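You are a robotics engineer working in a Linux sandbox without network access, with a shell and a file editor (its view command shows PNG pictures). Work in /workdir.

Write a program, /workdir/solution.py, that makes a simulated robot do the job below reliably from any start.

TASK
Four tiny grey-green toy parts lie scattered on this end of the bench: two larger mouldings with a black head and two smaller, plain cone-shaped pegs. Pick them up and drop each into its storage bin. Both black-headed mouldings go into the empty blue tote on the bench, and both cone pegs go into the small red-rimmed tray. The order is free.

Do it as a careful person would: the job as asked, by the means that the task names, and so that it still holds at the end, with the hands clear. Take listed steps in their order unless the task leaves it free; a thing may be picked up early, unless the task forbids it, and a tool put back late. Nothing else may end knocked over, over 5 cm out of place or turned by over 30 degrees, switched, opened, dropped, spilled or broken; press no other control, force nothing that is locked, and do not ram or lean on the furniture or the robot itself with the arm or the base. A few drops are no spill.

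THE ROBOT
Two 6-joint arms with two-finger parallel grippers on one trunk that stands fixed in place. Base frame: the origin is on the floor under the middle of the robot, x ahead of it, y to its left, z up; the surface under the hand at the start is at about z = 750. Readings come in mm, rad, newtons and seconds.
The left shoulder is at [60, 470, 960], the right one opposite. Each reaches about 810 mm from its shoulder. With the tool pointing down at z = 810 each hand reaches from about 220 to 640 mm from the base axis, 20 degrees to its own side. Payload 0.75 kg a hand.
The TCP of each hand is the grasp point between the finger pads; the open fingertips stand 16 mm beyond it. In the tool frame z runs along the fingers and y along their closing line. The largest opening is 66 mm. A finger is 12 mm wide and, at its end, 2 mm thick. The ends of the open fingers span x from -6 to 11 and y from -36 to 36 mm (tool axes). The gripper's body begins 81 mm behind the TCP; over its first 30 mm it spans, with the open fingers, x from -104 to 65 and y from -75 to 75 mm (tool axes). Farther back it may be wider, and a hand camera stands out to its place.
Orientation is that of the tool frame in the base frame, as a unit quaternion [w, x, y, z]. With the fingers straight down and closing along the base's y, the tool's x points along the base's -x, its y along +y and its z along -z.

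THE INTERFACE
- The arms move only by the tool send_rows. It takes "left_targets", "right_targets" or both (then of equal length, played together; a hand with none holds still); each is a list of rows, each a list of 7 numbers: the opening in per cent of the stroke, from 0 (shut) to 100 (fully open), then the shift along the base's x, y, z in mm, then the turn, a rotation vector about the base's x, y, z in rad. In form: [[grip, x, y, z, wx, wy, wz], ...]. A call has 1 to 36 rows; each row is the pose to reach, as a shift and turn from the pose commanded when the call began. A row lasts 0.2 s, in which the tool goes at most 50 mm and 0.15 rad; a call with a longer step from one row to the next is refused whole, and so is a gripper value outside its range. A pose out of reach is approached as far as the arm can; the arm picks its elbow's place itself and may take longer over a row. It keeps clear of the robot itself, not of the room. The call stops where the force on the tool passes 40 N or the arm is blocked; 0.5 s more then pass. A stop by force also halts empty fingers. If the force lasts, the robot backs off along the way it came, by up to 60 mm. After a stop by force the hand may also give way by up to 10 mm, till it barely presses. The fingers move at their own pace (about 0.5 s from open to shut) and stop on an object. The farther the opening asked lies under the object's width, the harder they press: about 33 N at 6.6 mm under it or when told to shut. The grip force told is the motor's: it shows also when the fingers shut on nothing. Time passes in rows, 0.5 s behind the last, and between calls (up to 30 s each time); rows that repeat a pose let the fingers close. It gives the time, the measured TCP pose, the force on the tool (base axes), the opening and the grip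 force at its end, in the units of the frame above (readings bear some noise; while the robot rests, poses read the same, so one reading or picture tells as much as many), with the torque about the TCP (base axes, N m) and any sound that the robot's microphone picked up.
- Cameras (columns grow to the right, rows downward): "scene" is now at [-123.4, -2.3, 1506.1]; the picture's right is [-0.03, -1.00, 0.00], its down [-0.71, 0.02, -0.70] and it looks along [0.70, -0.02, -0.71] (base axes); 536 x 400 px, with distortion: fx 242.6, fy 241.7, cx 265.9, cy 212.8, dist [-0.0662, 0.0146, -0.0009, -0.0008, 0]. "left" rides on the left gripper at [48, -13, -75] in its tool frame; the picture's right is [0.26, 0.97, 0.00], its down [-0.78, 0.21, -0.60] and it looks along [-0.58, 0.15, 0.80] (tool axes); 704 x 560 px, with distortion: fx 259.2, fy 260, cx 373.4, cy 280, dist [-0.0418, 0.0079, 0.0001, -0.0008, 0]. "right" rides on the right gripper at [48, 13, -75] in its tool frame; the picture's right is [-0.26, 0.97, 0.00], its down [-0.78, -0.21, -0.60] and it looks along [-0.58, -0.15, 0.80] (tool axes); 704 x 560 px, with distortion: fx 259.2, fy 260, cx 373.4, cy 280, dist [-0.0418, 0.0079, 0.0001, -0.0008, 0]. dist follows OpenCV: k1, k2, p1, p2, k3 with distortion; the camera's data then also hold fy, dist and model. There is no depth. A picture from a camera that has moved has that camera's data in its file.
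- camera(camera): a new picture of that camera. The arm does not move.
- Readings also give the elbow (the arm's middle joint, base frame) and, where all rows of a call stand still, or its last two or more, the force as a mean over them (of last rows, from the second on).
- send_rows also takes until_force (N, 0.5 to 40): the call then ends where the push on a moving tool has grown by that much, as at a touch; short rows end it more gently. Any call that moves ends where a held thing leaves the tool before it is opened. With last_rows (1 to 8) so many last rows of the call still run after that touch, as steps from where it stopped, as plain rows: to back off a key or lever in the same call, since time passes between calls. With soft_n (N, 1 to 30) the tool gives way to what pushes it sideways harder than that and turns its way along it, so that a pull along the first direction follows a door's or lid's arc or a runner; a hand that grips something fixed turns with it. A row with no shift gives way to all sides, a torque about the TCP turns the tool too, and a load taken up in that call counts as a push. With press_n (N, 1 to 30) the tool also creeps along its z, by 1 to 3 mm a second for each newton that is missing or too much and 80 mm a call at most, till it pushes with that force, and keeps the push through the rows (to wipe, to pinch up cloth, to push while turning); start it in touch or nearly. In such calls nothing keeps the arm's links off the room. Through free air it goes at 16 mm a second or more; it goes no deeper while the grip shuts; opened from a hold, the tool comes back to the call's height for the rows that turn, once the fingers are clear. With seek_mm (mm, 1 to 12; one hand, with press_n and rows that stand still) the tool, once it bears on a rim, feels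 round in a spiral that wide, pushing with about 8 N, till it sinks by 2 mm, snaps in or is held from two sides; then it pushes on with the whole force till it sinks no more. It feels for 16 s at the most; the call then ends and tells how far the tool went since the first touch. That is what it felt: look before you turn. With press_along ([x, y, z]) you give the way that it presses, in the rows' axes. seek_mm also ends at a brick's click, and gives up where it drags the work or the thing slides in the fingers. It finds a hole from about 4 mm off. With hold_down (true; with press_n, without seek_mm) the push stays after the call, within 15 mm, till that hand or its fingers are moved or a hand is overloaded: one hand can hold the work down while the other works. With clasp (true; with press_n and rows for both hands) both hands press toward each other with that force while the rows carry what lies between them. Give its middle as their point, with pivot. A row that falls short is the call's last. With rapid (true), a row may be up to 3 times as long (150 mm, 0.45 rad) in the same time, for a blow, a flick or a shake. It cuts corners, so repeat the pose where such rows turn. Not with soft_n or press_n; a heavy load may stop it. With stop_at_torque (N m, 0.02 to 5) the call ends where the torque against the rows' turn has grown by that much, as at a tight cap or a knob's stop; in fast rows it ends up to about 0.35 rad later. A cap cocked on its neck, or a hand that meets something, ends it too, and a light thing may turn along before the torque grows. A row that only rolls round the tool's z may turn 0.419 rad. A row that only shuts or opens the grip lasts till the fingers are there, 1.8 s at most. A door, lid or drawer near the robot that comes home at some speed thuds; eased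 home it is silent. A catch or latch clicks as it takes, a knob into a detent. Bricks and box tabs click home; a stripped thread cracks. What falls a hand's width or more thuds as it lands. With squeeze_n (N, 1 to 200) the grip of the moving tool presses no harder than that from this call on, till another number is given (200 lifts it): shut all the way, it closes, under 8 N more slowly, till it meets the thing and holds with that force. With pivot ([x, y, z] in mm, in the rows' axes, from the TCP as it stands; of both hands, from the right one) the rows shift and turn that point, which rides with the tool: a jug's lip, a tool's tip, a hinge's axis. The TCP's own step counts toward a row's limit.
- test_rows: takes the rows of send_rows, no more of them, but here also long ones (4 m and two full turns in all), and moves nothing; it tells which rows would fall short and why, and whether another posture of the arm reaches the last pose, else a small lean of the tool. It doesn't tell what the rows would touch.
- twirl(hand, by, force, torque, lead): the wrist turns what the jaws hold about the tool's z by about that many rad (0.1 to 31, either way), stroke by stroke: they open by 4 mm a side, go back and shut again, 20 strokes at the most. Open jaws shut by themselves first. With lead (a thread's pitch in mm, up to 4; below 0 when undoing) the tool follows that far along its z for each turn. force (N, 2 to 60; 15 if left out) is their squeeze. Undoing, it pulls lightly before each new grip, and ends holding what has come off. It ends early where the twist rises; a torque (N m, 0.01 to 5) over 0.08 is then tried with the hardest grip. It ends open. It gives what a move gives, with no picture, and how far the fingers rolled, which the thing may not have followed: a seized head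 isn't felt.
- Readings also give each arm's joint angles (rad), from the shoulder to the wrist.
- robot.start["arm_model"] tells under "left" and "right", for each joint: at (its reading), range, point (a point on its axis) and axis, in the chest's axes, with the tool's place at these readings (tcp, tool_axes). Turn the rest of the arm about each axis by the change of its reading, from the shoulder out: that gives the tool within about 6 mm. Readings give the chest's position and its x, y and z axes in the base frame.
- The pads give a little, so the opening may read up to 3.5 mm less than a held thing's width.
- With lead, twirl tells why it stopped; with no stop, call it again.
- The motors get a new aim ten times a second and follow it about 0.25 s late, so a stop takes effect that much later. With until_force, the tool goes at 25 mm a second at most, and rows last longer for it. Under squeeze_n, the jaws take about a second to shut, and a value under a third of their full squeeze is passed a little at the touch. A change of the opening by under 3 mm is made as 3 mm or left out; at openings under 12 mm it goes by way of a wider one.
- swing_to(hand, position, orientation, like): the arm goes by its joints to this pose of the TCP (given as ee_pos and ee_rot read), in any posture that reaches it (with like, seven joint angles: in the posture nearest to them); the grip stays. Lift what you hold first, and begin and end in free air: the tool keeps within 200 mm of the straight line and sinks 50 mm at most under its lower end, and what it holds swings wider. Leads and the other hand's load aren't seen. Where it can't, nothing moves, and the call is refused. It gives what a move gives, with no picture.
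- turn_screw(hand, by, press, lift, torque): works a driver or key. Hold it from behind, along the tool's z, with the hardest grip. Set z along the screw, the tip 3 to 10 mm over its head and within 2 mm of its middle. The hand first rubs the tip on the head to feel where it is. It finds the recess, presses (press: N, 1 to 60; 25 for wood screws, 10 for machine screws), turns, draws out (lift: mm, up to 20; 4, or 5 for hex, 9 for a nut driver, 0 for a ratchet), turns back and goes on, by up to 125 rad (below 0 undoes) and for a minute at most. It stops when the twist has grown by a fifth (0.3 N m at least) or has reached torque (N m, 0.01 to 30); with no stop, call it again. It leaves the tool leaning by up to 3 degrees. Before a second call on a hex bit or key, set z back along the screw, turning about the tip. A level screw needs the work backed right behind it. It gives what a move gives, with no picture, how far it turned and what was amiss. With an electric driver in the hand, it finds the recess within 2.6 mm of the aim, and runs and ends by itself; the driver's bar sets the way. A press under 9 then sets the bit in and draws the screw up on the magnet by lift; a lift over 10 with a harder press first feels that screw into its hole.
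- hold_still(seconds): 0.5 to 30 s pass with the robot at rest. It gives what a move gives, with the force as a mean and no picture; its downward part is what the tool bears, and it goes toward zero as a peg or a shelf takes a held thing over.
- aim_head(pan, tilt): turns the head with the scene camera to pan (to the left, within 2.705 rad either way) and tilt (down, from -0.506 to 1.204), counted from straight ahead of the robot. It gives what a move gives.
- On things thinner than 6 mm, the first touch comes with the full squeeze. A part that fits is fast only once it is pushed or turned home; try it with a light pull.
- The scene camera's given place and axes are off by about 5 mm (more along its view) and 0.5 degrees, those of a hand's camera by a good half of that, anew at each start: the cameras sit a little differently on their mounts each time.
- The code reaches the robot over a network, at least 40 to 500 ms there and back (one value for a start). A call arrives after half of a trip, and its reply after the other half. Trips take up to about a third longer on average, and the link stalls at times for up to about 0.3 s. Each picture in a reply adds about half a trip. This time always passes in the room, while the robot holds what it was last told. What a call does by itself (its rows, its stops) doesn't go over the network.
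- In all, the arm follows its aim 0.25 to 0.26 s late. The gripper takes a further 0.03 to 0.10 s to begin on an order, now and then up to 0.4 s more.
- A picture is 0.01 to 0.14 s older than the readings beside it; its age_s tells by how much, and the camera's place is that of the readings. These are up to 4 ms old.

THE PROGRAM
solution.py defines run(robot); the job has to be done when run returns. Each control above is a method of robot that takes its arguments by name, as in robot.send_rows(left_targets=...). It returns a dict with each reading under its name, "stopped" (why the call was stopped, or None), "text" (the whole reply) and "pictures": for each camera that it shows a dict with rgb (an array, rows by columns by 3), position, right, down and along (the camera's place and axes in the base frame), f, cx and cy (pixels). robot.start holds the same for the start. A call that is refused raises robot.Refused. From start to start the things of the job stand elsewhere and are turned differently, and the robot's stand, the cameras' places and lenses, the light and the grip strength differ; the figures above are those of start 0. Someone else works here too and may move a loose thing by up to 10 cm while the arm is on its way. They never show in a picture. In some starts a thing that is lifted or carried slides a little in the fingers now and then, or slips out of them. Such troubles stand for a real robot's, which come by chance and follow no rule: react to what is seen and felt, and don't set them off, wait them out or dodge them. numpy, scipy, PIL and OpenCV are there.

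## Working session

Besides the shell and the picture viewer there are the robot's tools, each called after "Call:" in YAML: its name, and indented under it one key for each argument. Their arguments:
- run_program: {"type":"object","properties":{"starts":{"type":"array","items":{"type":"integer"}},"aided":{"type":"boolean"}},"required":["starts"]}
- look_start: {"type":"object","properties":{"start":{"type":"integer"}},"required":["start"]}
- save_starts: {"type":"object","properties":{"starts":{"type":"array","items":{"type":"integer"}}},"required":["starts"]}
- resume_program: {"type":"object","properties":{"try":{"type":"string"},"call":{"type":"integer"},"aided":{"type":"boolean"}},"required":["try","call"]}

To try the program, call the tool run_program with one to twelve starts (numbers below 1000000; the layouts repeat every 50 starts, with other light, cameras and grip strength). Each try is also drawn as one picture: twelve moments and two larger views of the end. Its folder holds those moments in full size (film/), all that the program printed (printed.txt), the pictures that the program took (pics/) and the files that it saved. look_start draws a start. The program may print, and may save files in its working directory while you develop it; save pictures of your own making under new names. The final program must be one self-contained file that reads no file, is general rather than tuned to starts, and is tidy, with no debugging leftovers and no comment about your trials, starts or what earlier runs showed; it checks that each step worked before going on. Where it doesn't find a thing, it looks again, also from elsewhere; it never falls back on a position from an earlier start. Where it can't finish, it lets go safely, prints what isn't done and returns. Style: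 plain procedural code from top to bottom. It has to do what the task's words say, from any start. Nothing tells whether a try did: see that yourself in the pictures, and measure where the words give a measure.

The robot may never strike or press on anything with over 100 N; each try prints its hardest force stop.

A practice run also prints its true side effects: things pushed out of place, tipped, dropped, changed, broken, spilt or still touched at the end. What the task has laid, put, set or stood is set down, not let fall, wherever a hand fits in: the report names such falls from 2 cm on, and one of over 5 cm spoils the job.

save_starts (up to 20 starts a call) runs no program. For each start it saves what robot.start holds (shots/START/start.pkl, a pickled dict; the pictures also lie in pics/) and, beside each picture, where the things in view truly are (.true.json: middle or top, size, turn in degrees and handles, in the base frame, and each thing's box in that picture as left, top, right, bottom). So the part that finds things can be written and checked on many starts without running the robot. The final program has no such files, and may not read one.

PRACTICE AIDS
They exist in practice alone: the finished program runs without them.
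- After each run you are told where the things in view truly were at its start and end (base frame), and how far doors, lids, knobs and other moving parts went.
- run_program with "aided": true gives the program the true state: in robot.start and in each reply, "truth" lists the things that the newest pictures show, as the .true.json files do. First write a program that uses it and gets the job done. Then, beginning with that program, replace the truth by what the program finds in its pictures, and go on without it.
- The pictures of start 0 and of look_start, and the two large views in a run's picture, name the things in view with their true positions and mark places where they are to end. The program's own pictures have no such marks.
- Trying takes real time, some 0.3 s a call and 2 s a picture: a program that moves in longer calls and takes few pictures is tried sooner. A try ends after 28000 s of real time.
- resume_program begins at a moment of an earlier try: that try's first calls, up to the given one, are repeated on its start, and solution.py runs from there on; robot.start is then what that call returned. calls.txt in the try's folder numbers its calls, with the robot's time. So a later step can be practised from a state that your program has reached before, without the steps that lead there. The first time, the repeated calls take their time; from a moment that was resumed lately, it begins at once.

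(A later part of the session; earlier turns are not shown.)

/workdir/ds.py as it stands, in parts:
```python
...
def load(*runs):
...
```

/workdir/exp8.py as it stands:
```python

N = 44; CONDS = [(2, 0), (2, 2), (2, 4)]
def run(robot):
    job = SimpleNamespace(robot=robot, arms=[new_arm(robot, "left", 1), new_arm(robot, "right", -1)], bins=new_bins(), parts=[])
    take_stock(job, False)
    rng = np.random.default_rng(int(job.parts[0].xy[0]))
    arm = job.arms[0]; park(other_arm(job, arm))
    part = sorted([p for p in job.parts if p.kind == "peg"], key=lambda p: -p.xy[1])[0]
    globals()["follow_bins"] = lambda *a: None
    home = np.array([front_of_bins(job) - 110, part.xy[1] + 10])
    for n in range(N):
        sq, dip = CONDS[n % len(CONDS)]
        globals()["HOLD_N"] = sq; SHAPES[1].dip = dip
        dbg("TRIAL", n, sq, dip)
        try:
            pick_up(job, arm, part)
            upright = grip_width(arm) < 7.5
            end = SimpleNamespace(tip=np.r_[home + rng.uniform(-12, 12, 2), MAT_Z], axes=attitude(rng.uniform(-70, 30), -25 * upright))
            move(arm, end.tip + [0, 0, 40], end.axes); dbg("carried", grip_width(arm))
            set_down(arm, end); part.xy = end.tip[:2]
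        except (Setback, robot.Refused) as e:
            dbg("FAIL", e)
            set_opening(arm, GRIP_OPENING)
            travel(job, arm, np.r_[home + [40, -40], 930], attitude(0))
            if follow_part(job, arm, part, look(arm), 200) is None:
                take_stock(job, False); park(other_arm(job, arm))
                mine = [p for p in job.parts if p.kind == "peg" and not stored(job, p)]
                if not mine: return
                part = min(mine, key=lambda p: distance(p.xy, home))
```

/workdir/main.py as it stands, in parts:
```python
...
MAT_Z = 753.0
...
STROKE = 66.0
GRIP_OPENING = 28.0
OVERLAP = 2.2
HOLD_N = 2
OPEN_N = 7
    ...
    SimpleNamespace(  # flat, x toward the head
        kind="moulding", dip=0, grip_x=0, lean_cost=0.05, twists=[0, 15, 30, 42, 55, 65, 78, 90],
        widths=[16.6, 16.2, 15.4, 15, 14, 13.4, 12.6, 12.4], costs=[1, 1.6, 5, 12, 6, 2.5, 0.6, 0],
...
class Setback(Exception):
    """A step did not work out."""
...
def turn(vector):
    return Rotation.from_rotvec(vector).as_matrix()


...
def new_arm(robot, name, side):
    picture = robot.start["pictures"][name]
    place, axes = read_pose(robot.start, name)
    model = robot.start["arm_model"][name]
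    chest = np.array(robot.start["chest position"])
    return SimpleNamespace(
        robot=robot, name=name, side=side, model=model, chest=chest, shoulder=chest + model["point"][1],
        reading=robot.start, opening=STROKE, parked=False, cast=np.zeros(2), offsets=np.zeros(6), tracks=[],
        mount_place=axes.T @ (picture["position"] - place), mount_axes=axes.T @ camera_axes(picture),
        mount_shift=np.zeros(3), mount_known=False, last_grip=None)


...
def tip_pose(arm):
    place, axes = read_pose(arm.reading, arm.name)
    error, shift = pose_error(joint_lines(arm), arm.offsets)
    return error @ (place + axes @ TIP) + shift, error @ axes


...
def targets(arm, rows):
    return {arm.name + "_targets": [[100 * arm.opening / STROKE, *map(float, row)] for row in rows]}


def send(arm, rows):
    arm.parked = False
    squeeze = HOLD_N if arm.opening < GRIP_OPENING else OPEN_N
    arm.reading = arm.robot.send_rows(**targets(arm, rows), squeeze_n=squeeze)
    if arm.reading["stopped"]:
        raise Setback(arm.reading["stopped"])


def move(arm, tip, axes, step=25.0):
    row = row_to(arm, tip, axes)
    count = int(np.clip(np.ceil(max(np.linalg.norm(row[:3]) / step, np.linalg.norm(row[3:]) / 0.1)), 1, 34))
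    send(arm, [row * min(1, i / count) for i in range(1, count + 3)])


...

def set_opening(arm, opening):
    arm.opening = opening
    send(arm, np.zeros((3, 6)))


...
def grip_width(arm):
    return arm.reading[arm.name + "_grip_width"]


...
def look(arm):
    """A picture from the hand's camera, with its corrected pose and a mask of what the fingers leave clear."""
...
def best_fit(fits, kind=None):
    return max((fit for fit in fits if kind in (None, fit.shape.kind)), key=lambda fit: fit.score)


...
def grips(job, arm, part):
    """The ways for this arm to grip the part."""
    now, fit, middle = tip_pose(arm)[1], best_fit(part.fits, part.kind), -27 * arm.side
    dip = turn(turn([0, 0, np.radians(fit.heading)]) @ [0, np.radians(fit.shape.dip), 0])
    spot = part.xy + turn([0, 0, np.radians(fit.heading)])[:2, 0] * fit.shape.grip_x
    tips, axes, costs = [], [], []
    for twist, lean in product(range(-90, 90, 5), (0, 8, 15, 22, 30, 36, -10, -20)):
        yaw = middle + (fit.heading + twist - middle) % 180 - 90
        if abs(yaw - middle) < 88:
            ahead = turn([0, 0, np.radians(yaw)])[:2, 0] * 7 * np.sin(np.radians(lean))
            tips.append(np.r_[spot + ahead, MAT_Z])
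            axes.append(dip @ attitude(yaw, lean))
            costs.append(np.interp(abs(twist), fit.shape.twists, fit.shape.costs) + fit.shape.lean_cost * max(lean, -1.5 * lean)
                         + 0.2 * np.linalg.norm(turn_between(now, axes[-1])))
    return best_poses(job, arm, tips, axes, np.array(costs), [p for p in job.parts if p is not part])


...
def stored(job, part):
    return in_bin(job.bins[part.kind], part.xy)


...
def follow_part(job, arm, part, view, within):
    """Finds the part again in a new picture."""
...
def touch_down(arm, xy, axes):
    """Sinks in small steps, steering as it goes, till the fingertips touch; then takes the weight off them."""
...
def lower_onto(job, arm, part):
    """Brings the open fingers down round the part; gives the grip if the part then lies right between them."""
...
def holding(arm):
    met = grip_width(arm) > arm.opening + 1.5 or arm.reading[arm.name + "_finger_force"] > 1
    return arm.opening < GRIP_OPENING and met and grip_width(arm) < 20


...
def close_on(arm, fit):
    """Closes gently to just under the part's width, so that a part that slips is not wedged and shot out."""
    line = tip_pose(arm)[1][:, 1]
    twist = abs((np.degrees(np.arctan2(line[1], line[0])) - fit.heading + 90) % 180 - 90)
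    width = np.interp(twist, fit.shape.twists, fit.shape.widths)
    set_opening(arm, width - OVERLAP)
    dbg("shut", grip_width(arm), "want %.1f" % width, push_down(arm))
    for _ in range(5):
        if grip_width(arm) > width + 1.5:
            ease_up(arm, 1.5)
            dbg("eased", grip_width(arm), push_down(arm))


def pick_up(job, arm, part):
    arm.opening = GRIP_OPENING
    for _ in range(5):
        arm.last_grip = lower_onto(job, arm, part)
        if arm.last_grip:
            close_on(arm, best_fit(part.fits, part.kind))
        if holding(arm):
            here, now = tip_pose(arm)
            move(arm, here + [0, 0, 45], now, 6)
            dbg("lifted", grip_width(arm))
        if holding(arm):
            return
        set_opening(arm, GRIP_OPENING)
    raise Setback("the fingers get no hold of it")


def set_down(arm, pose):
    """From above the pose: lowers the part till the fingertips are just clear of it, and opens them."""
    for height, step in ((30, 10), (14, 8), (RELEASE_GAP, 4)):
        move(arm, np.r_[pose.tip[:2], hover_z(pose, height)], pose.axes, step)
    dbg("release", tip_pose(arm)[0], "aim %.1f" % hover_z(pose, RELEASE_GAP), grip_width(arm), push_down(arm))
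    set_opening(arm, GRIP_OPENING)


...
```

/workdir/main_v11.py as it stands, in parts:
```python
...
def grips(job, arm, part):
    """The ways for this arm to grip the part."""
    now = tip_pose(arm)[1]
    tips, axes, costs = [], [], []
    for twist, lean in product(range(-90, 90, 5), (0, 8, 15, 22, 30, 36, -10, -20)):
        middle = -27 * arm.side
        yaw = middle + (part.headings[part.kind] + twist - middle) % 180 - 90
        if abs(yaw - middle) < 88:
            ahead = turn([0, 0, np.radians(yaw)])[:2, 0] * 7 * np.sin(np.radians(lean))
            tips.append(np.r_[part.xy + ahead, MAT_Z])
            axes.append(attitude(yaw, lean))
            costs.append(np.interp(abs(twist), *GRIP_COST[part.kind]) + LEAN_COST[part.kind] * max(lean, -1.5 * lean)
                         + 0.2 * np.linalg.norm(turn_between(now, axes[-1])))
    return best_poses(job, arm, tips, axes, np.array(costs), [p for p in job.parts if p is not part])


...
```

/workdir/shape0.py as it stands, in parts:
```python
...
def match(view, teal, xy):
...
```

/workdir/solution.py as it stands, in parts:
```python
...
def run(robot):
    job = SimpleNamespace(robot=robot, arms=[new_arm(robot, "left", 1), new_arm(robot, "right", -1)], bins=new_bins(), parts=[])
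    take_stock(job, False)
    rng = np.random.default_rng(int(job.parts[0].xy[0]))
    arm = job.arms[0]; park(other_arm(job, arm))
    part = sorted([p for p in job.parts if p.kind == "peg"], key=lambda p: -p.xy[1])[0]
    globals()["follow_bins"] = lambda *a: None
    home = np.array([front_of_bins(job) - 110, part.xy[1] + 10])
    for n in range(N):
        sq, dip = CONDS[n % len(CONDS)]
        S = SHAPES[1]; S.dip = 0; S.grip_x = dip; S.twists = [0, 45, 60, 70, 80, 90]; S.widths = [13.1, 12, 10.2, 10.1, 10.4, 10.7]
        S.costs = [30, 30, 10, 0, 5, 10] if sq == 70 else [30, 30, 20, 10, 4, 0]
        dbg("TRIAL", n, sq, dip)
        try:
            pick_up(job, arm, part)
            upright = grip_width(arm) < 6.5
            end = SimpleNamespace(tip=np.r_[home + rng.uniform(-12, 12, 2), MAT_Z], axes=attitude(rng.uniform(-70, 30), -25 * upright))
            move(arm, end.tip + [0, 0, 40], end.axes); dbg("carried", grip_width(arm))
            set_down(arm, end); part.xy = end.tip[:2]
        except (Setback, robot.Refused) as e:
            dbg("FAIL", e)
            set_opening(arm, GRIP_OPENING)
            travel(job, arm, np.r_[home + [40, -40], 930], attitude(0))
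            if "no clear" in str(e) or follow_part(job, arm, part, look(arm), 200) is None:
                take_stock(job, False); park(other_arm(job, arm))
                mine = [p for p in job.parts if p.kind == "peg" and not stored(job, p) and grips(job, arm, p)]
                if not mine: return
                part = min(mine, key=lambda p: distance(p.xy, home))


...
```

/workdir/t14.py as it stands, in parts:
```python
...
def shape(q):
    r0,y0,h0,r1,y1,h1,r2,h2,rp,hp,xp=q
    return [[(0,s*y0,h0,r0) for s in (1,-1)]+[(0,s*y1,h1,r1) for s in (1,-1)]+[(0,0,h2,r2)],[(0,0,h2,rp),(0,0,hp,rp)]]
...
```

Call:
run_program:
  starts: [17,4]
  aided: true

```text
start 17: the program ran to its end; ended at 1546 s after 1300 calls; force stops 0; side effects: peg on the floor; picture: runs/017_start17/film.png
truly, at the start (base frame, mm): black-headed moulding middle [323.0, 93.0, 757.0], turned 58.0 degrees; empty blue tote middle [526.0, -29.0, 786.0], turned -90.0 degrees; black-headed moulding middle [379.0, -1.0, 757.0], turned -9.0 degrees; cone peg middle [323.0, 230.0, 755.0], turned -90.0 degrees; small red tray middle [501.0, 262.0, 763.0], turned -90.0 degrees; cone peg middle [308.0, 304.0, 755.0], turned -20.0 degrees; red stop button of the right fume booth middle [458.0, 598.0, 985.0], slid to -0.0 (shut 0.0, open 4.0); green start button of the right fume booth middle [458.0, 604.0, 898.0], slid to -0.0 (shut 0.0, open 4.0); fan speed knob of the right fume booth middle [455.0, 598.0, 820.0], turned to 0.0 degrees (shut 0.0, open 120.0)
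truly, at the end (base frame, mm): empty blue tote middle [526.0, -29.0, 786.0], turned -90.0 degrees; black-headed moulding middle [379.0, -1.0, 757.0], turned -9.0 degrees; cone peg middle [295.0, 328.0, 755.0], turned -93.0 degrees; small red tray middle [501.0, 262.0, 763.0], turned -90.0 degrees; fan speed knob of the right fume booth middle [455.0, 598.0, 820.0], turned to 0.0 degrees (shut 0.0, open 120.0); red stop button of the right fume booth middle [458.0, 598.0, 985.0], slid to -0.0 (shut 0.0, open 4.0); steel paint mask with 4 windows middle [425.0, 760.0, 759.0], turned -90.0 degrees
truly, parts that move: red stop button of the right fume booth slides from 0 (shut) to 4 (open) mm: -0 at the start, -0 to -0 on the way, -0 at the end; green start button of the right fume booth slides from 0 (shut) to 4 (open) mm: -0 at the start, -0 to -0 on the way, -0 at the end; fan speed knob of the right fume booth turns from 0 (shut) to 120 (open) degrees: 0 at the start, 0 to 0 on the way, 0 at the end
Traceback (most recent call last):
  File "solution.py", line 996, in run
    _inner(rec)
    ~~~~~~^^^^^
  File "solution.py", line 948, in run
    pick_up(job, arm, part)
    ~~~~~~~^^^^^^^^^^^^^^^^
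  File "solution.py", line 837, in pick_up
    arm.last_grip = lower_onto(job, arm, part)
                    ~~~~~~~~~~^^^^^^^^^^^^^^^^
  File "solution.py", line 803, in lower_onto
    touch_down(arm, part.xy + aim, grip.axes)
    ~~~~~~~~~~^^^^^^^^^^^^^^^^^^^^^^^^^^^^^^^
  File "solution.py", line 768, in touch_down
    move(arm, np.r_[xy, z - 2], axes)
    ~~~~^^^^^^^^^^^^^^^^^^^^^^^^^^^^^
  File "solution.py", line 159, in move
    send(arm, [row * min(1, i / count) for i in range(1, count + 3)])
    ~~~~^^^^^^^^^^^^^^^^^^^^^^^^^^^^^^^^^^^^^^^^^^^^^^^^^^^^^^^^^^^^^
  File "solution.py", line 151, in send
    arm.reading = arm.robot.send_rows(**targets(arm, rows), squeeze_n=squeeze)
                  ~~~~~~~~~~~~~~~~~~~^^^^^^^^^^^^^^^^^^^^^^^^^^^^^^^^^^^^^^^^^
  File "solution.py", line 975, in g
    if len(s.log) > 1300: raise RuntimeError('cap')
                          ^^^^^^^^^^^^^^^^^^^^^^^^^
RuntimeError: cap

start 4: the program ran to its end; ended at 607 s after 480 calls; force stops 0; side effects: peg on the floor; peg on the floor; picture: runs/017_start4/film.png
truly, at the start (base frame, mm): black-headed moulding middle [334.0, -71.0, 757.0], turned 146.0 degrees; empty blue tote middle [576.0, -79.0, 786.0], turned -90.0 degrees; black-headed moulding middle [445.0, -64.0, 757.0], turned -3.0 degrees; cone peg middle [373.0, 180.0, 755.0], turned -90.0 degrees; small red tray middle [551.0, 212.0, 763.0], turned -90.0 degrees; cone peg middle [358.0, 254.0, 755.0], turned -20.0 degrees; red stop button of the right fume booth middle [508.0, 548.0, 985.0], slid to -0.0 (shut 0.0, open 4.0); green start button of the right fume booth middle [508.0, 554.0, 898.0], slid to -0.0 (shut 0.0, open 4.0); fan speed knob of the right fume booth middle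 [505.0, 548.0, 820.0], turned to 0.0 degrees (shut 0.0, open 120.0)
truly, at the end (base frame, mm): black-headed moulding middle [334.0, -71.0, 757.0], turned 146.0 degrees; empty blue tote middle [576.0, -79.0, 786.0], turned -90.0 degrees; small red tray middle [551.0, 212.0, 763.0], turned -90.0 degrees; green start button of the right fume booth middle [508.0, 554.0, 898.0], slid to -0.0 (shut 0.0, open 4.0); fan speed knob of the right fume booth middle [505.0, 548.0, 820.0], turned to 0.0 degrees (shut 0.0, open 120.0)
truly, parts that move: red stop button of the right fume booth slides from 0 (shut) to 4 (open) mm: -0 at the start, -0 to -0 on the way, -0 at the end; green start button of the right fume booth slides from 0 (shut) to 4 (open) mm: -0 at the start, -0 to -0 on the way, -0 at the end; fan speed knob of the right fume booth turns from 0 (shut) to 120 (open) degrees: 0 at the start, 0 to 0 on the way, 0 at the end
```

```bash
cd /workdir; python3 cl4.py runs/017_*; grep "FAIL" runs/017*/trace.txt | cut -c1-120
```

```text
17 48 [90 -5.3] c tilt 82 tw -89>-90 f 10.4 dz 0 0.8 -0.5 | 80/9.5 81/9.5 79/9.5 80/9.5 open d=9 z755
17 83 [70 -3.8] c tilt 82 tw 68>-60 f 0.1 dz 1 0.4 0.6 | 74/8.8 open d=7 z755
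17 109 [70 -3.8] c tilt 82 tw -69>76 f 0.0 dz 1 1.4 0.0 | 78/8.1 open d=3 z756
17 135 [70 -3.8] c tilt 78 tw 61>64 f 0.0 dz 0 0.1 1.0 | 75/7.7 open d=6 z756
17 162 [70 -3.8] c tilt 78 tw 60>60 f 1.7 dz 0 -0.6 0.6 | 78/17.1 71/7.9 open d=6 z755
17 189 [70 -3.8] c tilt 82 tw 71>73 f 1.5 dz 2 -0.7 0.4 | 69/9.5 82/7.2 open d=12 z755
17 219 [90 -3.8] c tilt 82 tw 89>70 f 0.0 dz 1 0.0 0.9 | 78/8.5 open d=6 z756
17 244 [90 -3.8] c tilt 78 tw 80>-89 f 0.1 dz 0 -1.2 -0.2 | 78/9.2 open d=9 z756
17 270 [90 -3.8] c tilt 78 tw 82>82 f 0.0 dz 0 0.3 0.4 | 78/9.5 open d=6 z756
17 299 [90 -3.8] c tilt 78 tw 81>82 f 1.3 dz 0 -1.0 -0.0 | 78/7.6 75/7.6 77/7.6 78/7.6 open d=9 z755
17 335 [90 -5.3] c tilt 82 tw -87>-68 f 2.8 dz 4 -1.2 -1.6 | 88/9.7 89/9.7 87/9.7 86/9.7 87/9.7 open d=11 z755
17 370 [70 -3.8] c tilt 82 tw -67>-75 f 1.1 dz 1 -0.4 0.6 | 78/7.6 79/7.6 open d=56 z158
17 429 [90 -3.8] c tilt 82 tw -89>58 f 0.0 dz 0 0.2 -0.6 | 82/7.6 open d=12 z755
17 460 [90 -3.8] c tilt 82 tw 88>-63 f 0.0 dz 0 -0.1 -2.4 | 82/7.0 open d=8 z755
17 490 [90 -3.8] c tilt 82 tw -88>62 f 2.0 dz 0 -0.7 0.6 | 81/10.8 81/10.6 83/10.6 81/10.6 open d=5 z755
17 520 [90 -5.3] c tilt 82 tw 88>88 f 4.5 dz 0 -0.8 -0.9 | 82/9.9 83/9.9 82/9.9 open d=4 z755
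17 552 [70 -3.8] c tilt 82 tw -69>-68 f 19.7 dz 3 -0.2 0.6 | 77/8.6 75/8.6 78/8.6 77/8.6 open d=11 z755
17 586 [90 -3.8] c tilt 82 tw -88>-3 f 0.0 dz 0 -0.3 -1.7 | 82/9.4 open d=28 z755
17 614 [90 -3.8] c tilt 82 tw -88>-88 f 13.5 dz 0 0.3 0.0 | 82/9.4 80/9.4 83/9.4 82/9.4 open d=7 z755
17 650 [90 -5.3] c tilt 82 tw -89>-68 f 0.0 dz 1 0.4 1.0 | 79/9.2 open d=8 z755
17 678 [90 -5.3] c tilt 82 tw -88>-68 f 0.0 dz 1 0.4 -0.4 | 77/8.5 open d=5 z756
17 704 [90 -5.3] c tilt 77 tw -78>58 f 0.0 dz 0 -0.7 0.3 | 77/5.9 open d=13 z756
17 729 [90 -5.3] c tilt 77 tw -82>45 f 0.1 dz 0 0.7 0.8 | 71/6.3 open d=14 z755
17 757 [90 -5.3] c tilt 82 tw -86>62 f 0.1 dz 1 -0.9 -0.2 | 78/8.6 open d=6 z756
17 788 [70 -3.8] c tilt 78 tw 61>58 f 3.6 dz 0 -1.5 -1.0 | 74/6.5 73/6.5 75/6.5 76/6.5 74/6.5 75/6.5 open d=7 z755
17 821 [90 -3.8] c tilt 82 tw -88>87 f 1.2 dz 1 0.3 1.4 | 77/8.5 82/8.3 open d=2 z755
17 844 [90 -3.8] c tilt 82 tw -88>-62 f 0.1 dz 1 0.4 -0.2 | 78/8.5 open d=4 z756
17 872 [90 -3.8] c tilt 78 tw -82>20 f 0.1 dz -1 -1.4 -0.2 | 82/5.2 open d=86 z755
17 899 [90 -3.8] c tilt 82 tw 85>73 f 0.0 dz 1 -1.2 1.0 | 77/8.8 open d=14 z756
17 928 [90 -3.8] c tilt 78 tw 82>-89 f 16.3 dz 1 -0.1 -0.9 | 79/6.3 78/6.3 54/6.3 open d=8 z755
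17 958 [90 -5.3] c tilt 82 tw -88>-85 f 0.1 dz 1 -1.1 -0.6 | 78/8.6 open d=0 z756
17 1006 [90 -5.3] c tilt 78 tw -81>10 f 0.1 dz -1 -2.1 -0.9 | 82/7.4 open d=9 z755
17 1031 [90 -5.3] c tilt 82 tw 90>59 f 0.0 dz 0 -1.7 2.3 | 82/8.5 open d=111 z755
17 1062 [70 -3.8] c tilt 82 tw -71>23 f 0.1 dz 1 -0.6 0.0 | 71/8.6 open d=10 z755
17 1083 [70 -3.8] c tilt 82 tw 71>-61 f 0.8 dz 1 -1.3 0.4 | 76/7.6 open d=0 z755
17 1107 [70 -3.8] c tilt 82 tw -67>-74 f 3.9 dz 4 0.2 0.6 | 85/9.7 84/9.7 87/9.7 86/9.7 85/9.7 open d=7 z755
17 1139 [90 -3.8] c tilt 82 tw -88>-64 f 0.1 dz 1 -1.4 -0.8 | 78/7.6 open d=10 z756
17 1164 [90 -3.8] c tilt 78 tw -80>-13 f 0.0 dz -1 -1.6 0.0 | 82/6.5 open d=102 z755
17 1194 [90 -3.8] c tilt 82 tw -88>68 f 0.1 dz 1 -1.1 0.9 | 78/9.2 open d=10 z755
17 1220 [90 -3.8] c tilt 82 tw -90>50 f 0.1 dz 1 -1.3 0.3 | 73/8.3 open d=8 z755
17 1249 [90 -3.8] c tilt 82 tw 89>-89 f 2.6 dz 2 -0.5 0.1 | 81/9.5 83/9.5 81/9.5 79/9.5 82/9.5 open d=16 z755
17 1283 [90 -5.3] c tilt 82 tw -86>67 f 0.2 dz 1 0.4 0.0 | 78/9.2 open d=10 z755
t4 49 [90 -5.3] c tilt 82 tw -90>26 f 0.0 dz 1 0.5 0.4 | 71/7.4 open d=10 z755
t4 79 [90 -5.3] c tilt 82 tw 87>76 f 4.7 dz 3 -1.1 1.5 | 84/9.8 86/9.8 82/9.8 83/9.8 82/9.8 84/9.8 open d=26 z755
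t4 114 [70 -3.8] c tilt 82 tw 70>82 f 1.2 dz 4 -0.2 0.4 | 77/9.8 78/9.8 76/9.8 77/9.8 open d=12 z755
t4 145 [90 -3.8] c tilt 82 tw 89>89 f 2.1 dz 1 -0.4 0.3 | 82/10.1 83/10.1 82/10.1 81/10.1 82/10.1 83/10.1 open d=11 z755
t4 176 [90 -5.3] c tilt 82 tw 88>72 f 0.1 dz 1 -0.1 -0.2 | 78/8.2 open d=9 z755
t4 203 [90 -5.3] c tilt 82 tw 89>68 f 0.1 dz 1 -0.1 0.8 | 78/9.8 open d=13 z756
t4 229 [90 -5.3] c tilt 78 tw 78>-86 f 1.0 dz 1 -1.6 -0.2 | 79/7.4 open d=13 z755
t4 256 [90 -5.3] c tilt 82 tw -86>6 f 0.0 dz -753 0.4 -1.1 | 80/9.8 open d=385 z2
t4 317 [70 -3.8] c tilt 82 tw 69>77 f 11.1 dz 4 0.9 -0.4 | 85/9.4 84/9.4 87/9.4 86/9.4 open d=15 z755
t4 352 [90 -3.8] c tilt 82 tw -87>-88 f 0.0 dz 1 0.3 0.8 | 78/8.2 open d=5 z756
t4 379 [90 -3.8] c tilt 78 tw -83>12 f 0.1 dz -1 -0.1 -1.3 | 82/6.2 open d=11 z755
t4 409 [90 -3.8] c tilt 82 tw -88>66 f 1.4 dz 0 -0.7 1.0 | 82/11.3 77/8.6 71/8.6 72/8.6 74/8.6 73/8.6 open d=15 z755
t4 443 [90 -5.3] c tilt 82 tw -89>-89 f 1.2 dz 0 -0.2 0.6 | 82/28.9 78/13.3 125/8.2 open d=186 z2
runs/017_start17/trace.txt:190 FAIL stopped in row 5 (left hand): the held thing left the tool; the commanded pose is no
runs/017_start17/trace.txt:375 FAIL it is no longer where it was
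runs/017_start17/trace.txt:758 FAIL the fingers get no hold of it
runs/017_start17/trace.txt:1036 FAIL it is no longer where it was
runs/017_start4/trace.txt:262 FAIL it is no longer where it was
runs/017_start4/trace.txt:452 FAIL it is no longer where it was
```

```bash
cd /workdir && cat > cl5.py <<'EOF'
import pickle,numpy as np,re,glob,sys
from scipy.spatial.transform import Rotation
np.set_printoptions(precision=1,suppress=True,linewidth=220)
rows=[]
for run in sys.argv[1:]:
    L=pickle.load(open(run+'/log.pkl','rb')); tr=open(run+'/trace.txt').read().split('\n'); cond=''
    for j,l in enumerate(tr):
        if 'TRIAL' in l: cond=' '.join(l.split()[3:])
        m=re.match(r'\s*(\d+) shut',l)
        if not m: continue
        i=int(m.group(1)); name='left' if 'left_targets' in L[i][1] else 'right'
        r=L[i][2]; p=np.array(r[name+'_ee_pos']); w,x,y,z=r[name+'_ee_rot']; A=Rotation.from_quat([x,y,z,w]).as_matrix()
        ps=[t for t in L[i-1][2]['truth'] if 'peg' in t['name'] or 'mould' in t['name']]
        t0=min(ps,key=lambda t:np.linalg.norm(t['centre']-p)); others=[t['centre'] for t in ps if t is not t0]
        if 'peg' not in t0['name'] or t0['tilt']>120: continue
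        tw=(np.degrees(np.arctan2(A[1,1],A[0,1]))-t0['yaw'])%180-90
        if abs(tw)>20: continue
        blobs=[x for x in tr[j-7:j] if 'blob' in x]; b=min(blobs,key=lambda x:float(re.search(r' d (\d+)',x).group(1))); h=np.radians(int(re.search(r' p \S+ (\d+)',b).group(1)))
        bt=[x for x in tr[j-4:j] if 'between' in x][-1].split()[3:]
        ex=np.array([np.cos(h),np.sin(h)]); ey=np.array([-ex[1],ex[0]])
        last=np.array(t0['centre'],float); held=None
        for k in range(i,min(i+14,len(L))):
            if L[k][0]!='send_rows': continue
            q=L[k][2]; c=[t for t in q['truth'] if t['name']==t0['name'] and t['centre'] not in others]
            if not c: break
            qp=np.array(q[name+'_ee_pos']); t=min(c,key=lambda t:np.linalg.norm(t['centre']-qp))
            d=np.array(t['centre'][:2])-qp[:2]
            if np.linalg.norm(d)>25:
                opened=L[k][1][name+'_targets'][-1][0]>30
                print(run[5:],i,'[%s]'%cond,'shut %.1f'%(L[i][1][name+'_targets'][-1][0]*.66),'at +%d'%(k-i),'opened' if opened else '','w',r[name+'_grip_width'],'tw %.0f'%tw,'offset(left+) %.1f'%(float(bt[0])*(A[:2,0]@ey)),'pin side %+d'%np.sign(A[:2,1]@ex),'went toward pin %.0f left %.0f'%(d@ex,d@ey),'tool x %.0f'%(d@A[:2,0]),'z',t['centre'][2],'tilt',t['tilt']); break
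            if L[k][1][name+'_targets'][-1][0]>30: break
EOF
python3 cl5.py runs/010* runs/011* runs/012* runs/013* runs/014* runs/015* runs/016* 2>&1 | tail -40
```

```text
010_start4 46 [] shut 0.0 at +9 opened w 12.5 tw -0 offset(left+) -0.5 pin side +1 went toward pin 42 left -29 tool x -29 z 756.0 tilt 83
010_start4 82 [] shut 0.0 at +9 opened w 4.7 tw -1 offset(left+) -0.4 pin side +1 went toward pin 42 left 17 tool x 17 z 756.0 tilt 83
011_start23 47 [] shut 0.0 at +0  w 0.2 tw -1 offset(left+) -0.2 pin side +1 went toward pin -1 left -51 tool x -51 z 755.0 tilt 82
011_start23 73 [] shut 0.0 at +4  w 12.8 tw -1 offset(left+) 0.5 pin side +1 went toward pin -69 left 20 tool x 70 z 760.0 tilt 79
012_start0 877 [4.5] shut 0.0 at +3  w 13.1 tw 7 offset(left+) 0.5 pin side -1 went toward pin 375 left -48 tool x 78 z 47.0 tilt 89
012_start23 168 [4.5] shut 0.0 at +0  w 0.0 tw 1 offset(left+) -0.3 pin side +1 went toward pin -19 left 24 tool x 23 z 755.0 tilt 82
012_start23 287 [3] shut 0.0 at +3  w 13.2 tw 2 offset(left+) -0.3 pin side -1 went toward pin -290 left -465 tool x 440 z 2.0 tilt 80
014_start17 169 [1 0] shut 7.5 at +3 opened w 25.6 tw 3 offset(left+) 0.7 pin side -1 went toward pin 12 left 52 tool x -52 z 760.0 tilt 180
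014_start4 281 [1 0] shut 7.5 at +3  w 13.3 tw 0 offset(left+) 0.3 pin side -1 went toward pin -14 left 50 tool x -50 z 755.0 tilt 82
014_start4 872 [1 0] shut 7.5 at +4  w 28.1 tw 4 offset(left+) 0.2 pin side -1 went toward pin -57 left -21 tool x 15 z 755.0 tilt 82
015_start17 361 [2 14] shut 7.5 at +1  w 7.7 tw 4 offset(left+) -1.4 pin side -1 went toward pin 153 left 30 tool x -11 z 109.0 tilt 172
015_start17 970 [2 5] shut 7.5 at +2 opened w 6.8 tw 4 offset(left+) 0.0 pin side +1 went toward pin -340 left 222 tool x 230 z 342.0 tilt 40
015_start4 1142 [2 9] shut 7.5 at +3  w 12.5 tw 2 offset(left+) -0.7 pin side +1 went toward pin 232 left 72 tool x 70 z 8.0 tilt 174
015_start4 1199 [2 9] shut 7.5 at +2  w 8.2 tw -6 offset(left+) 0.4 pin side +1 went toward pin 10 left 66 tool x 67 z 755.0 tilt 82
016_start17 818 [2 2] shut 10.9 at +1 opened w 10.8 tw 1 offset(left+) 2.4 pin side -1 went toward pin -59 left 129 tool x -130 z 755.0 tilt 82
016_start4 284 [2 0] shut 10.9 at +0  w 10.5 tw 0 offset(left+) -1.0 pin side -1 went toward pin 90 left -47 tool x 47 z 756.0 tilt 78
016_start4 584 [2 4] shut 10.9 at +1  w 12.9 tw 2 offset(left+) -0.2 pin side -1 went toward pin -76 left 1 tool x -2 z 755.0 tilt 82
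016_start4 862 [2 4] shut 11.0 at +2  w 13.3 tw -1 offset(left+) 0.4 pin side -1 went toward pin 61 left -39 tool x 34 z 755.0 tilt 82
```

```bash
cd /workdir && python3 - <<'EOF'
s=open('main.py').read()
def rep(a,b,n=1):
    global s
    assert s.count(a)==n,(a,s.count(a))
    s=s.replace(a,b)
rep(' grip_x=0,','',3)
rep('''            tips.append(np.r_[spot + ahead, MAT_Z])''','''            tips.append(np.r_[part.xy + ahead, MAT_Z])''')
rep('''    spot = part.xy + turn([0, 0, np.radians(fit.heading)])[:2, 0] * fit.shape.grip_x
''','')
rep('OVERLAP = 2.2','OVERLAP = 1.8')
rep('''    set_opening(arm, width - OVERLAP)
''','''    if fit.shape.dip:
        set_opening(arm, width + 4.5, OPEN_N)
        tip, axes = tip_pose(arm)
        touch_down(arm, tip[:2], axes)
        dbg("narrowed", grip_width(arm))
    set_opening(arm, width - OVERLAP, HOLD_N)
''')
rep('''def set_opening(arm, opening):
    arm.opening = opening
''','''def set_opening(arm, opening, squeeze=OPEN_N):
    arm.opening, arm.squeeze = opening, squeeze
''')
rep('''    squeeze = HOLD_N if arm.opening < GRIP_OPENING else OPEN_N
    arm.reading = arm.robot.send_rows(**targets(arm, rows), squeeze_n=squeeze)''','''    arm.reading = arm.robot.send_rows(**targets(arm, rows), squeeze_n=arm.squeeze)''')
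rep('opening=STROKE, parked=False,','opening=STROKE, squeeze=OPEN_N, parked=False,')
rep('width + 4.5, OPEN_N)','width + 4.5)')
rep('return arm.opening < GRIP_OPENING and met and grip_width(arm) < 20','return arm.squeeze == HOLD_N and met and grip_width(arm) < 20')
a=s.index('def pick_up('); b=s.index('def set_down(')
s=s[:a]+'''def rise(arm, height):
    here, now = tip_pose(arm)
    move(arm, here + [0, 0, height], now, 6)


def pick_up(job, arm, part):
    """Grips and lifts the part. After a miss the hand rises before it opens: a finger may be resting on the part."""
    arm.opening = GRIP_OPENING
    for _ in range(6):
        arm.last_grip = lower_onto(job, arm, part)
        if arm.last_grip:
            close_on(arm, best_fit(part.fits, part.kind))
            rise(arm, 18)
            dbg("risen", grip_width(arm), tip_pose(arm)[0][2])
            if holding(arm):
                return
            set_opening(arm, GRIP_OPENING)
    raise Setback("the fingers get no hold of it")


'''+s[b:]
open('main.py','w').write(s)
s=open('exp8.py').read()
rep('CONDS = [(2, 0), (2, 2), (2, 4)]','CONDS = [(2, 3), (2, 5)]')
rep('''            if follow_part(job, arm, part, look(arm), 200) is None:''','''            if "no clear" in str(e) or follow_part(job, arm, part, look(arm), 200) is None:''')
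rep('''not stored(job, p)]''','''not stored(job, p) and grips(job, arm, p)]''')
rep('''            upright =''','''            rise(arm, 35)
            upright =''')
rep('-25 * upright','0')
open('exp10.py','w').write(s)
EOF
sed -i 's/bt=\[x for x in tr\[j-4:j\]/bt=[x for x in tr[j-14:j]/; s/tr\[j-7:j\] if .blob/tr[j-18:j] if "blob"/; s/"blob".  *in x/"blob" in x/' cl4.py cl5.py; grep -n "j-1[48]" cl4.py cl5.py | cut -c1-150; sed -i 's/> 1300/> 1500/' rec2.py; cat main.py exp10.py rec2.py > solution.py
```

```text
cl4.py:17:        bt=[x for x in tr[j-14:j] if 'between' in x][-1].split()[3:]
cl5.py:18:        blobs=[x for x in tr[j-18:j] if "blob" in x]; b=min(blobs,key=lambda x:float(re.search(r' d (\d+)',x).group(1))); h=np.radians(int(r
cl5.py:19:        bt=[x for x in tr[j-14:j] if 'between' in x][-1].split()[3:]
```

Call:
run_program:
  starts: [117,4]
  aided: true

```text
start 117: the program ran to its end; ended at 1930 s after 1500 calls; force stops 0; side effects: none; picture: runs/018_start117/film.png
truly, at the start (base frame, mm): black-headed moulding middle [323.0, 93.0, 757.0], turned 58.0 degrees; empty blue tote middle [526.0, -29.0, 786.0], turned -90.0 degrees; black-headed moulding middle [379.0, -1.0, 757.0], turned -8.0 degrees; cone peg middle [323.0, 230.0, 755.0], turned -90.0 degrees; small red tray middle [501.0, 263.0, 763.0], turned -90.0 degrees; cone peg middle [308.0, 304.0, 755.0], turned -20.0 degrees; red stop button of the right fume booth middle [458.0, 598.0, 985.0], slid to -0.0 (shut 0.0, open 4.0); green start button of the right fume booth middle [458.0, 604.0, 898.0], slid to -0.0 (shut 0.0, open 4.0); fan speed knob of the right fume booth middle [455.0, 598.0, 820.0], turned to 0.0 degrees (shut 0.0, open 120.0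); steel paint mask with 4 windows middle [425.0, 760.0, 759.0], turned -90.0 degrees
truly, at the end (base frame, mm): empty blue tote middle [526.0, -29.0, 786.0], turned -90.0 degrees; black-headed moulding middle [379.0, -1.0, 757.0], turned -8.0 degrees; cone peg middle [325.0, 293.0, 755.0], turned -155.0 degrees; small red tray middle [501.0, 263.0, 763.0], turned -90.0 degrees; cone peg middle [255.0, 330.0, 750.0], turned -12.0 degrees; fan speed knob of the right fume booth middle [455.0, 598.0, 820.0], turned to 0.0 degrees (shut 0.0, open 120.0)
truly, parts that move: red stop button of the right fume booth slides from 0 (shut) to 4 (open) mm: -0 at the start, -0 to -0 on the way, -0 at the end; green start button of the right fume booth slides from 0 (shut) to 4 (open) mm: -0 at the start, -0 to -0 on the way, -0 at the end; fan speed knob of the right fume booth turns from 0 (shut) to 120 (open) degrees: 0 at the start, 0 to 0 on the way, 0 at the end
Traceback (most recent call last):
  File "solution.py", line 1003, in run
    _inner(rec)
    ~~~~~~^^^^^
  File "solution.py", line 954, in run
    pick_up(job, arm, part)
    ~~~~~~~^^^^^^^^^^^^^^^^
  File "solution.py", line 846, in pick_up
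    arm.last_grip = lower_onto(job, arm, part)
                    ~~~~~~~~~~^^^^^^^^^^^^^^^^
  File "solution.py", line 801, in lower_onto
    touch_down(arm, part.xy + aim, grip.axes)
    ~~~~~~~~~~^^^^^^^^^^^^^^^^^^^^^^^^^^^^^^^
  File "solution.py", line 766, in touch_down
    move(arm, np.r_[xy, z - 2], axes)
    ~~~~^^^^^^^^^^^^^^^^^^^^^^^^^^^^^
  File "solution.py", line 158, in move
    send(arm, [row * min(1, i / count) for i in range(1, count + 3)])
    ~~~~^^^^^^^^^^^^^^^^^^^^^^^^^^^^^^^^^^^^^^^^^^^^^^^^^^^^^^^^^^^^^
  File "solution.py", line 150, in send
    arm.reading = arm.robot.send_rows(**targets(arm, rows), squeeze_n=arm.squeeze)
                  ~~~~~~~~~~~~~~~~~~~^^^^^^^^^^^^^^^^^^^^^^^^^^^^^^^^^^^^^^^^^^^^^
  File "solution.py", line 982, in g
    if len(s.log) > 1500: raise RuntimeError('cap')
                          ^^^^^^^^^^^^^^^^^^^^^^^^^
RuntimeError: cap

start 4: the program ran to its end; ended at 1832 s after 1500 calls; force stops 0; side effects: none; picture: runs/018_start4/film.png
truly, at the start (base frame, mm): black-headed moulding middle [334.0, -71.0, 757.0], turned 146.0 degrees; empty blue tote middle [576.0, -79.0, 786.0], turned -90.0 degrees; black-headed moulding middle [445.0, -64.0, 757.0], turned -3.0 degrees; cone peg middle [373.0, 180.0, 755.0], turned -90.0 degrees; small red tray middle [551.0, 212.0, 763.0], turned -90.0 degrees; cone peg middle [358.0, 254.0, 755.0], turned -20.0 degrees; red stop button of the right fume booth middle [508.0, 548.0, 985.0], slid to -0.0 (shut 0.0, open 4.0); green start button of the right fume booth middle [508.0, 554.0, 898.0], slid to -0.0 (shut 0.0, open 4.0); fan speed knob of the right fume booth middle [505.0, 548.0, 820.0], turned to 0.0 degrees (shut 0.0, open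 120.0)
truly, at the end (base frame, mm): black-headed moulding middle [334.0, -71.0, 757.0], turned 146.0 degrees; empty blue tote middle [576.0, -79.0, 786.0], turned -90.0 degrees; small red tray middle [551.0, 212.0, 763.0], turned -90.0 degrees; cone peg middle [352.0, 243.0, 755.0], turned 140.0 degrees; fan speed knob of the right fume booth middle [505.0, 548.0, 820.0], turned to 0.0 degrees (shut 0.0, open 120.0); red stop button of the right fume booth middle [508.0, 548.0, 985.0], slid to -0.0 (shut 0.0, open 4.0)
truly, parts that move: red stop button of the right fume booth slides from 0 (shut) to 4 (open) mm: -0 at the start, -0 to -0 on the way, -0 at the end; green start button of the right fume booth slides from 0 (shut) to 4 (open) mm: -0 at the start, -0 to -0 on the way, -0 at the end; fan speed knob of the right fume booth turns from 0 (shut) to 120 (open) degrees: 0 at the start, 0 to 0 on the way, 0 at the end
Traceback (most recent call last):
  File "solution.py", line 1003, in run
    _inner(rec)
    ~~~~~~^^^^^
  File "solution.py", line 954, in run
    pick_up(job, arm, part)
    ~~~~~~~^^^^^^^^^^^^^^^^
  File "solution.py", line 846, in pick_up
    arm.last_grip = lower_onto(job, arm, part)
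                    ~~~~~~~~~~^^^^^^^^^^^^^^^^
  File "solution.py", line 801, in lower_onto
    touch_down(arm, part.xy + aim, grip.axes)
    ~~~~~~~~~~^^^^^^^^^^^^^^^^^^^^^^^^^^^^^^^
  File "solution.py", line 766, in touch_down
    move(arm, np.r_[xy, z - 2], axes)
    ~~~~^^^^^^^^^^^^^^^^^^^^^^^^^^^^^
  File "solution.py", line 158, in move
    send(arm, [row * min(1, i / count) for i in range(1, count + 3)])
    ~~~~^^^^^^^^^^^^^^^^^^^^^^^^^^^^^^^^^^^^^^^^^^^^^^^^^^^^^^^^^^^^^
  File "solution.py", line 150, in send
    arm.reading = arm.robot.send_rows(**targets(arm, rows), squeeze_n=arm.squeeze)
                  ~~~~~~~~~~~~~~~~~~~^^^^^^^^^^^^^^^^^^^^^^^^^^^^^^^^^^^^^^^^^^^^^
  File "solution.py", line 982, in g
    if len(s.log) > 1500: raise RuntimeError('cap')
                          ^^^^^^^^^^^^^^^^^^^^^^^^^
RuntimeError: cap
```

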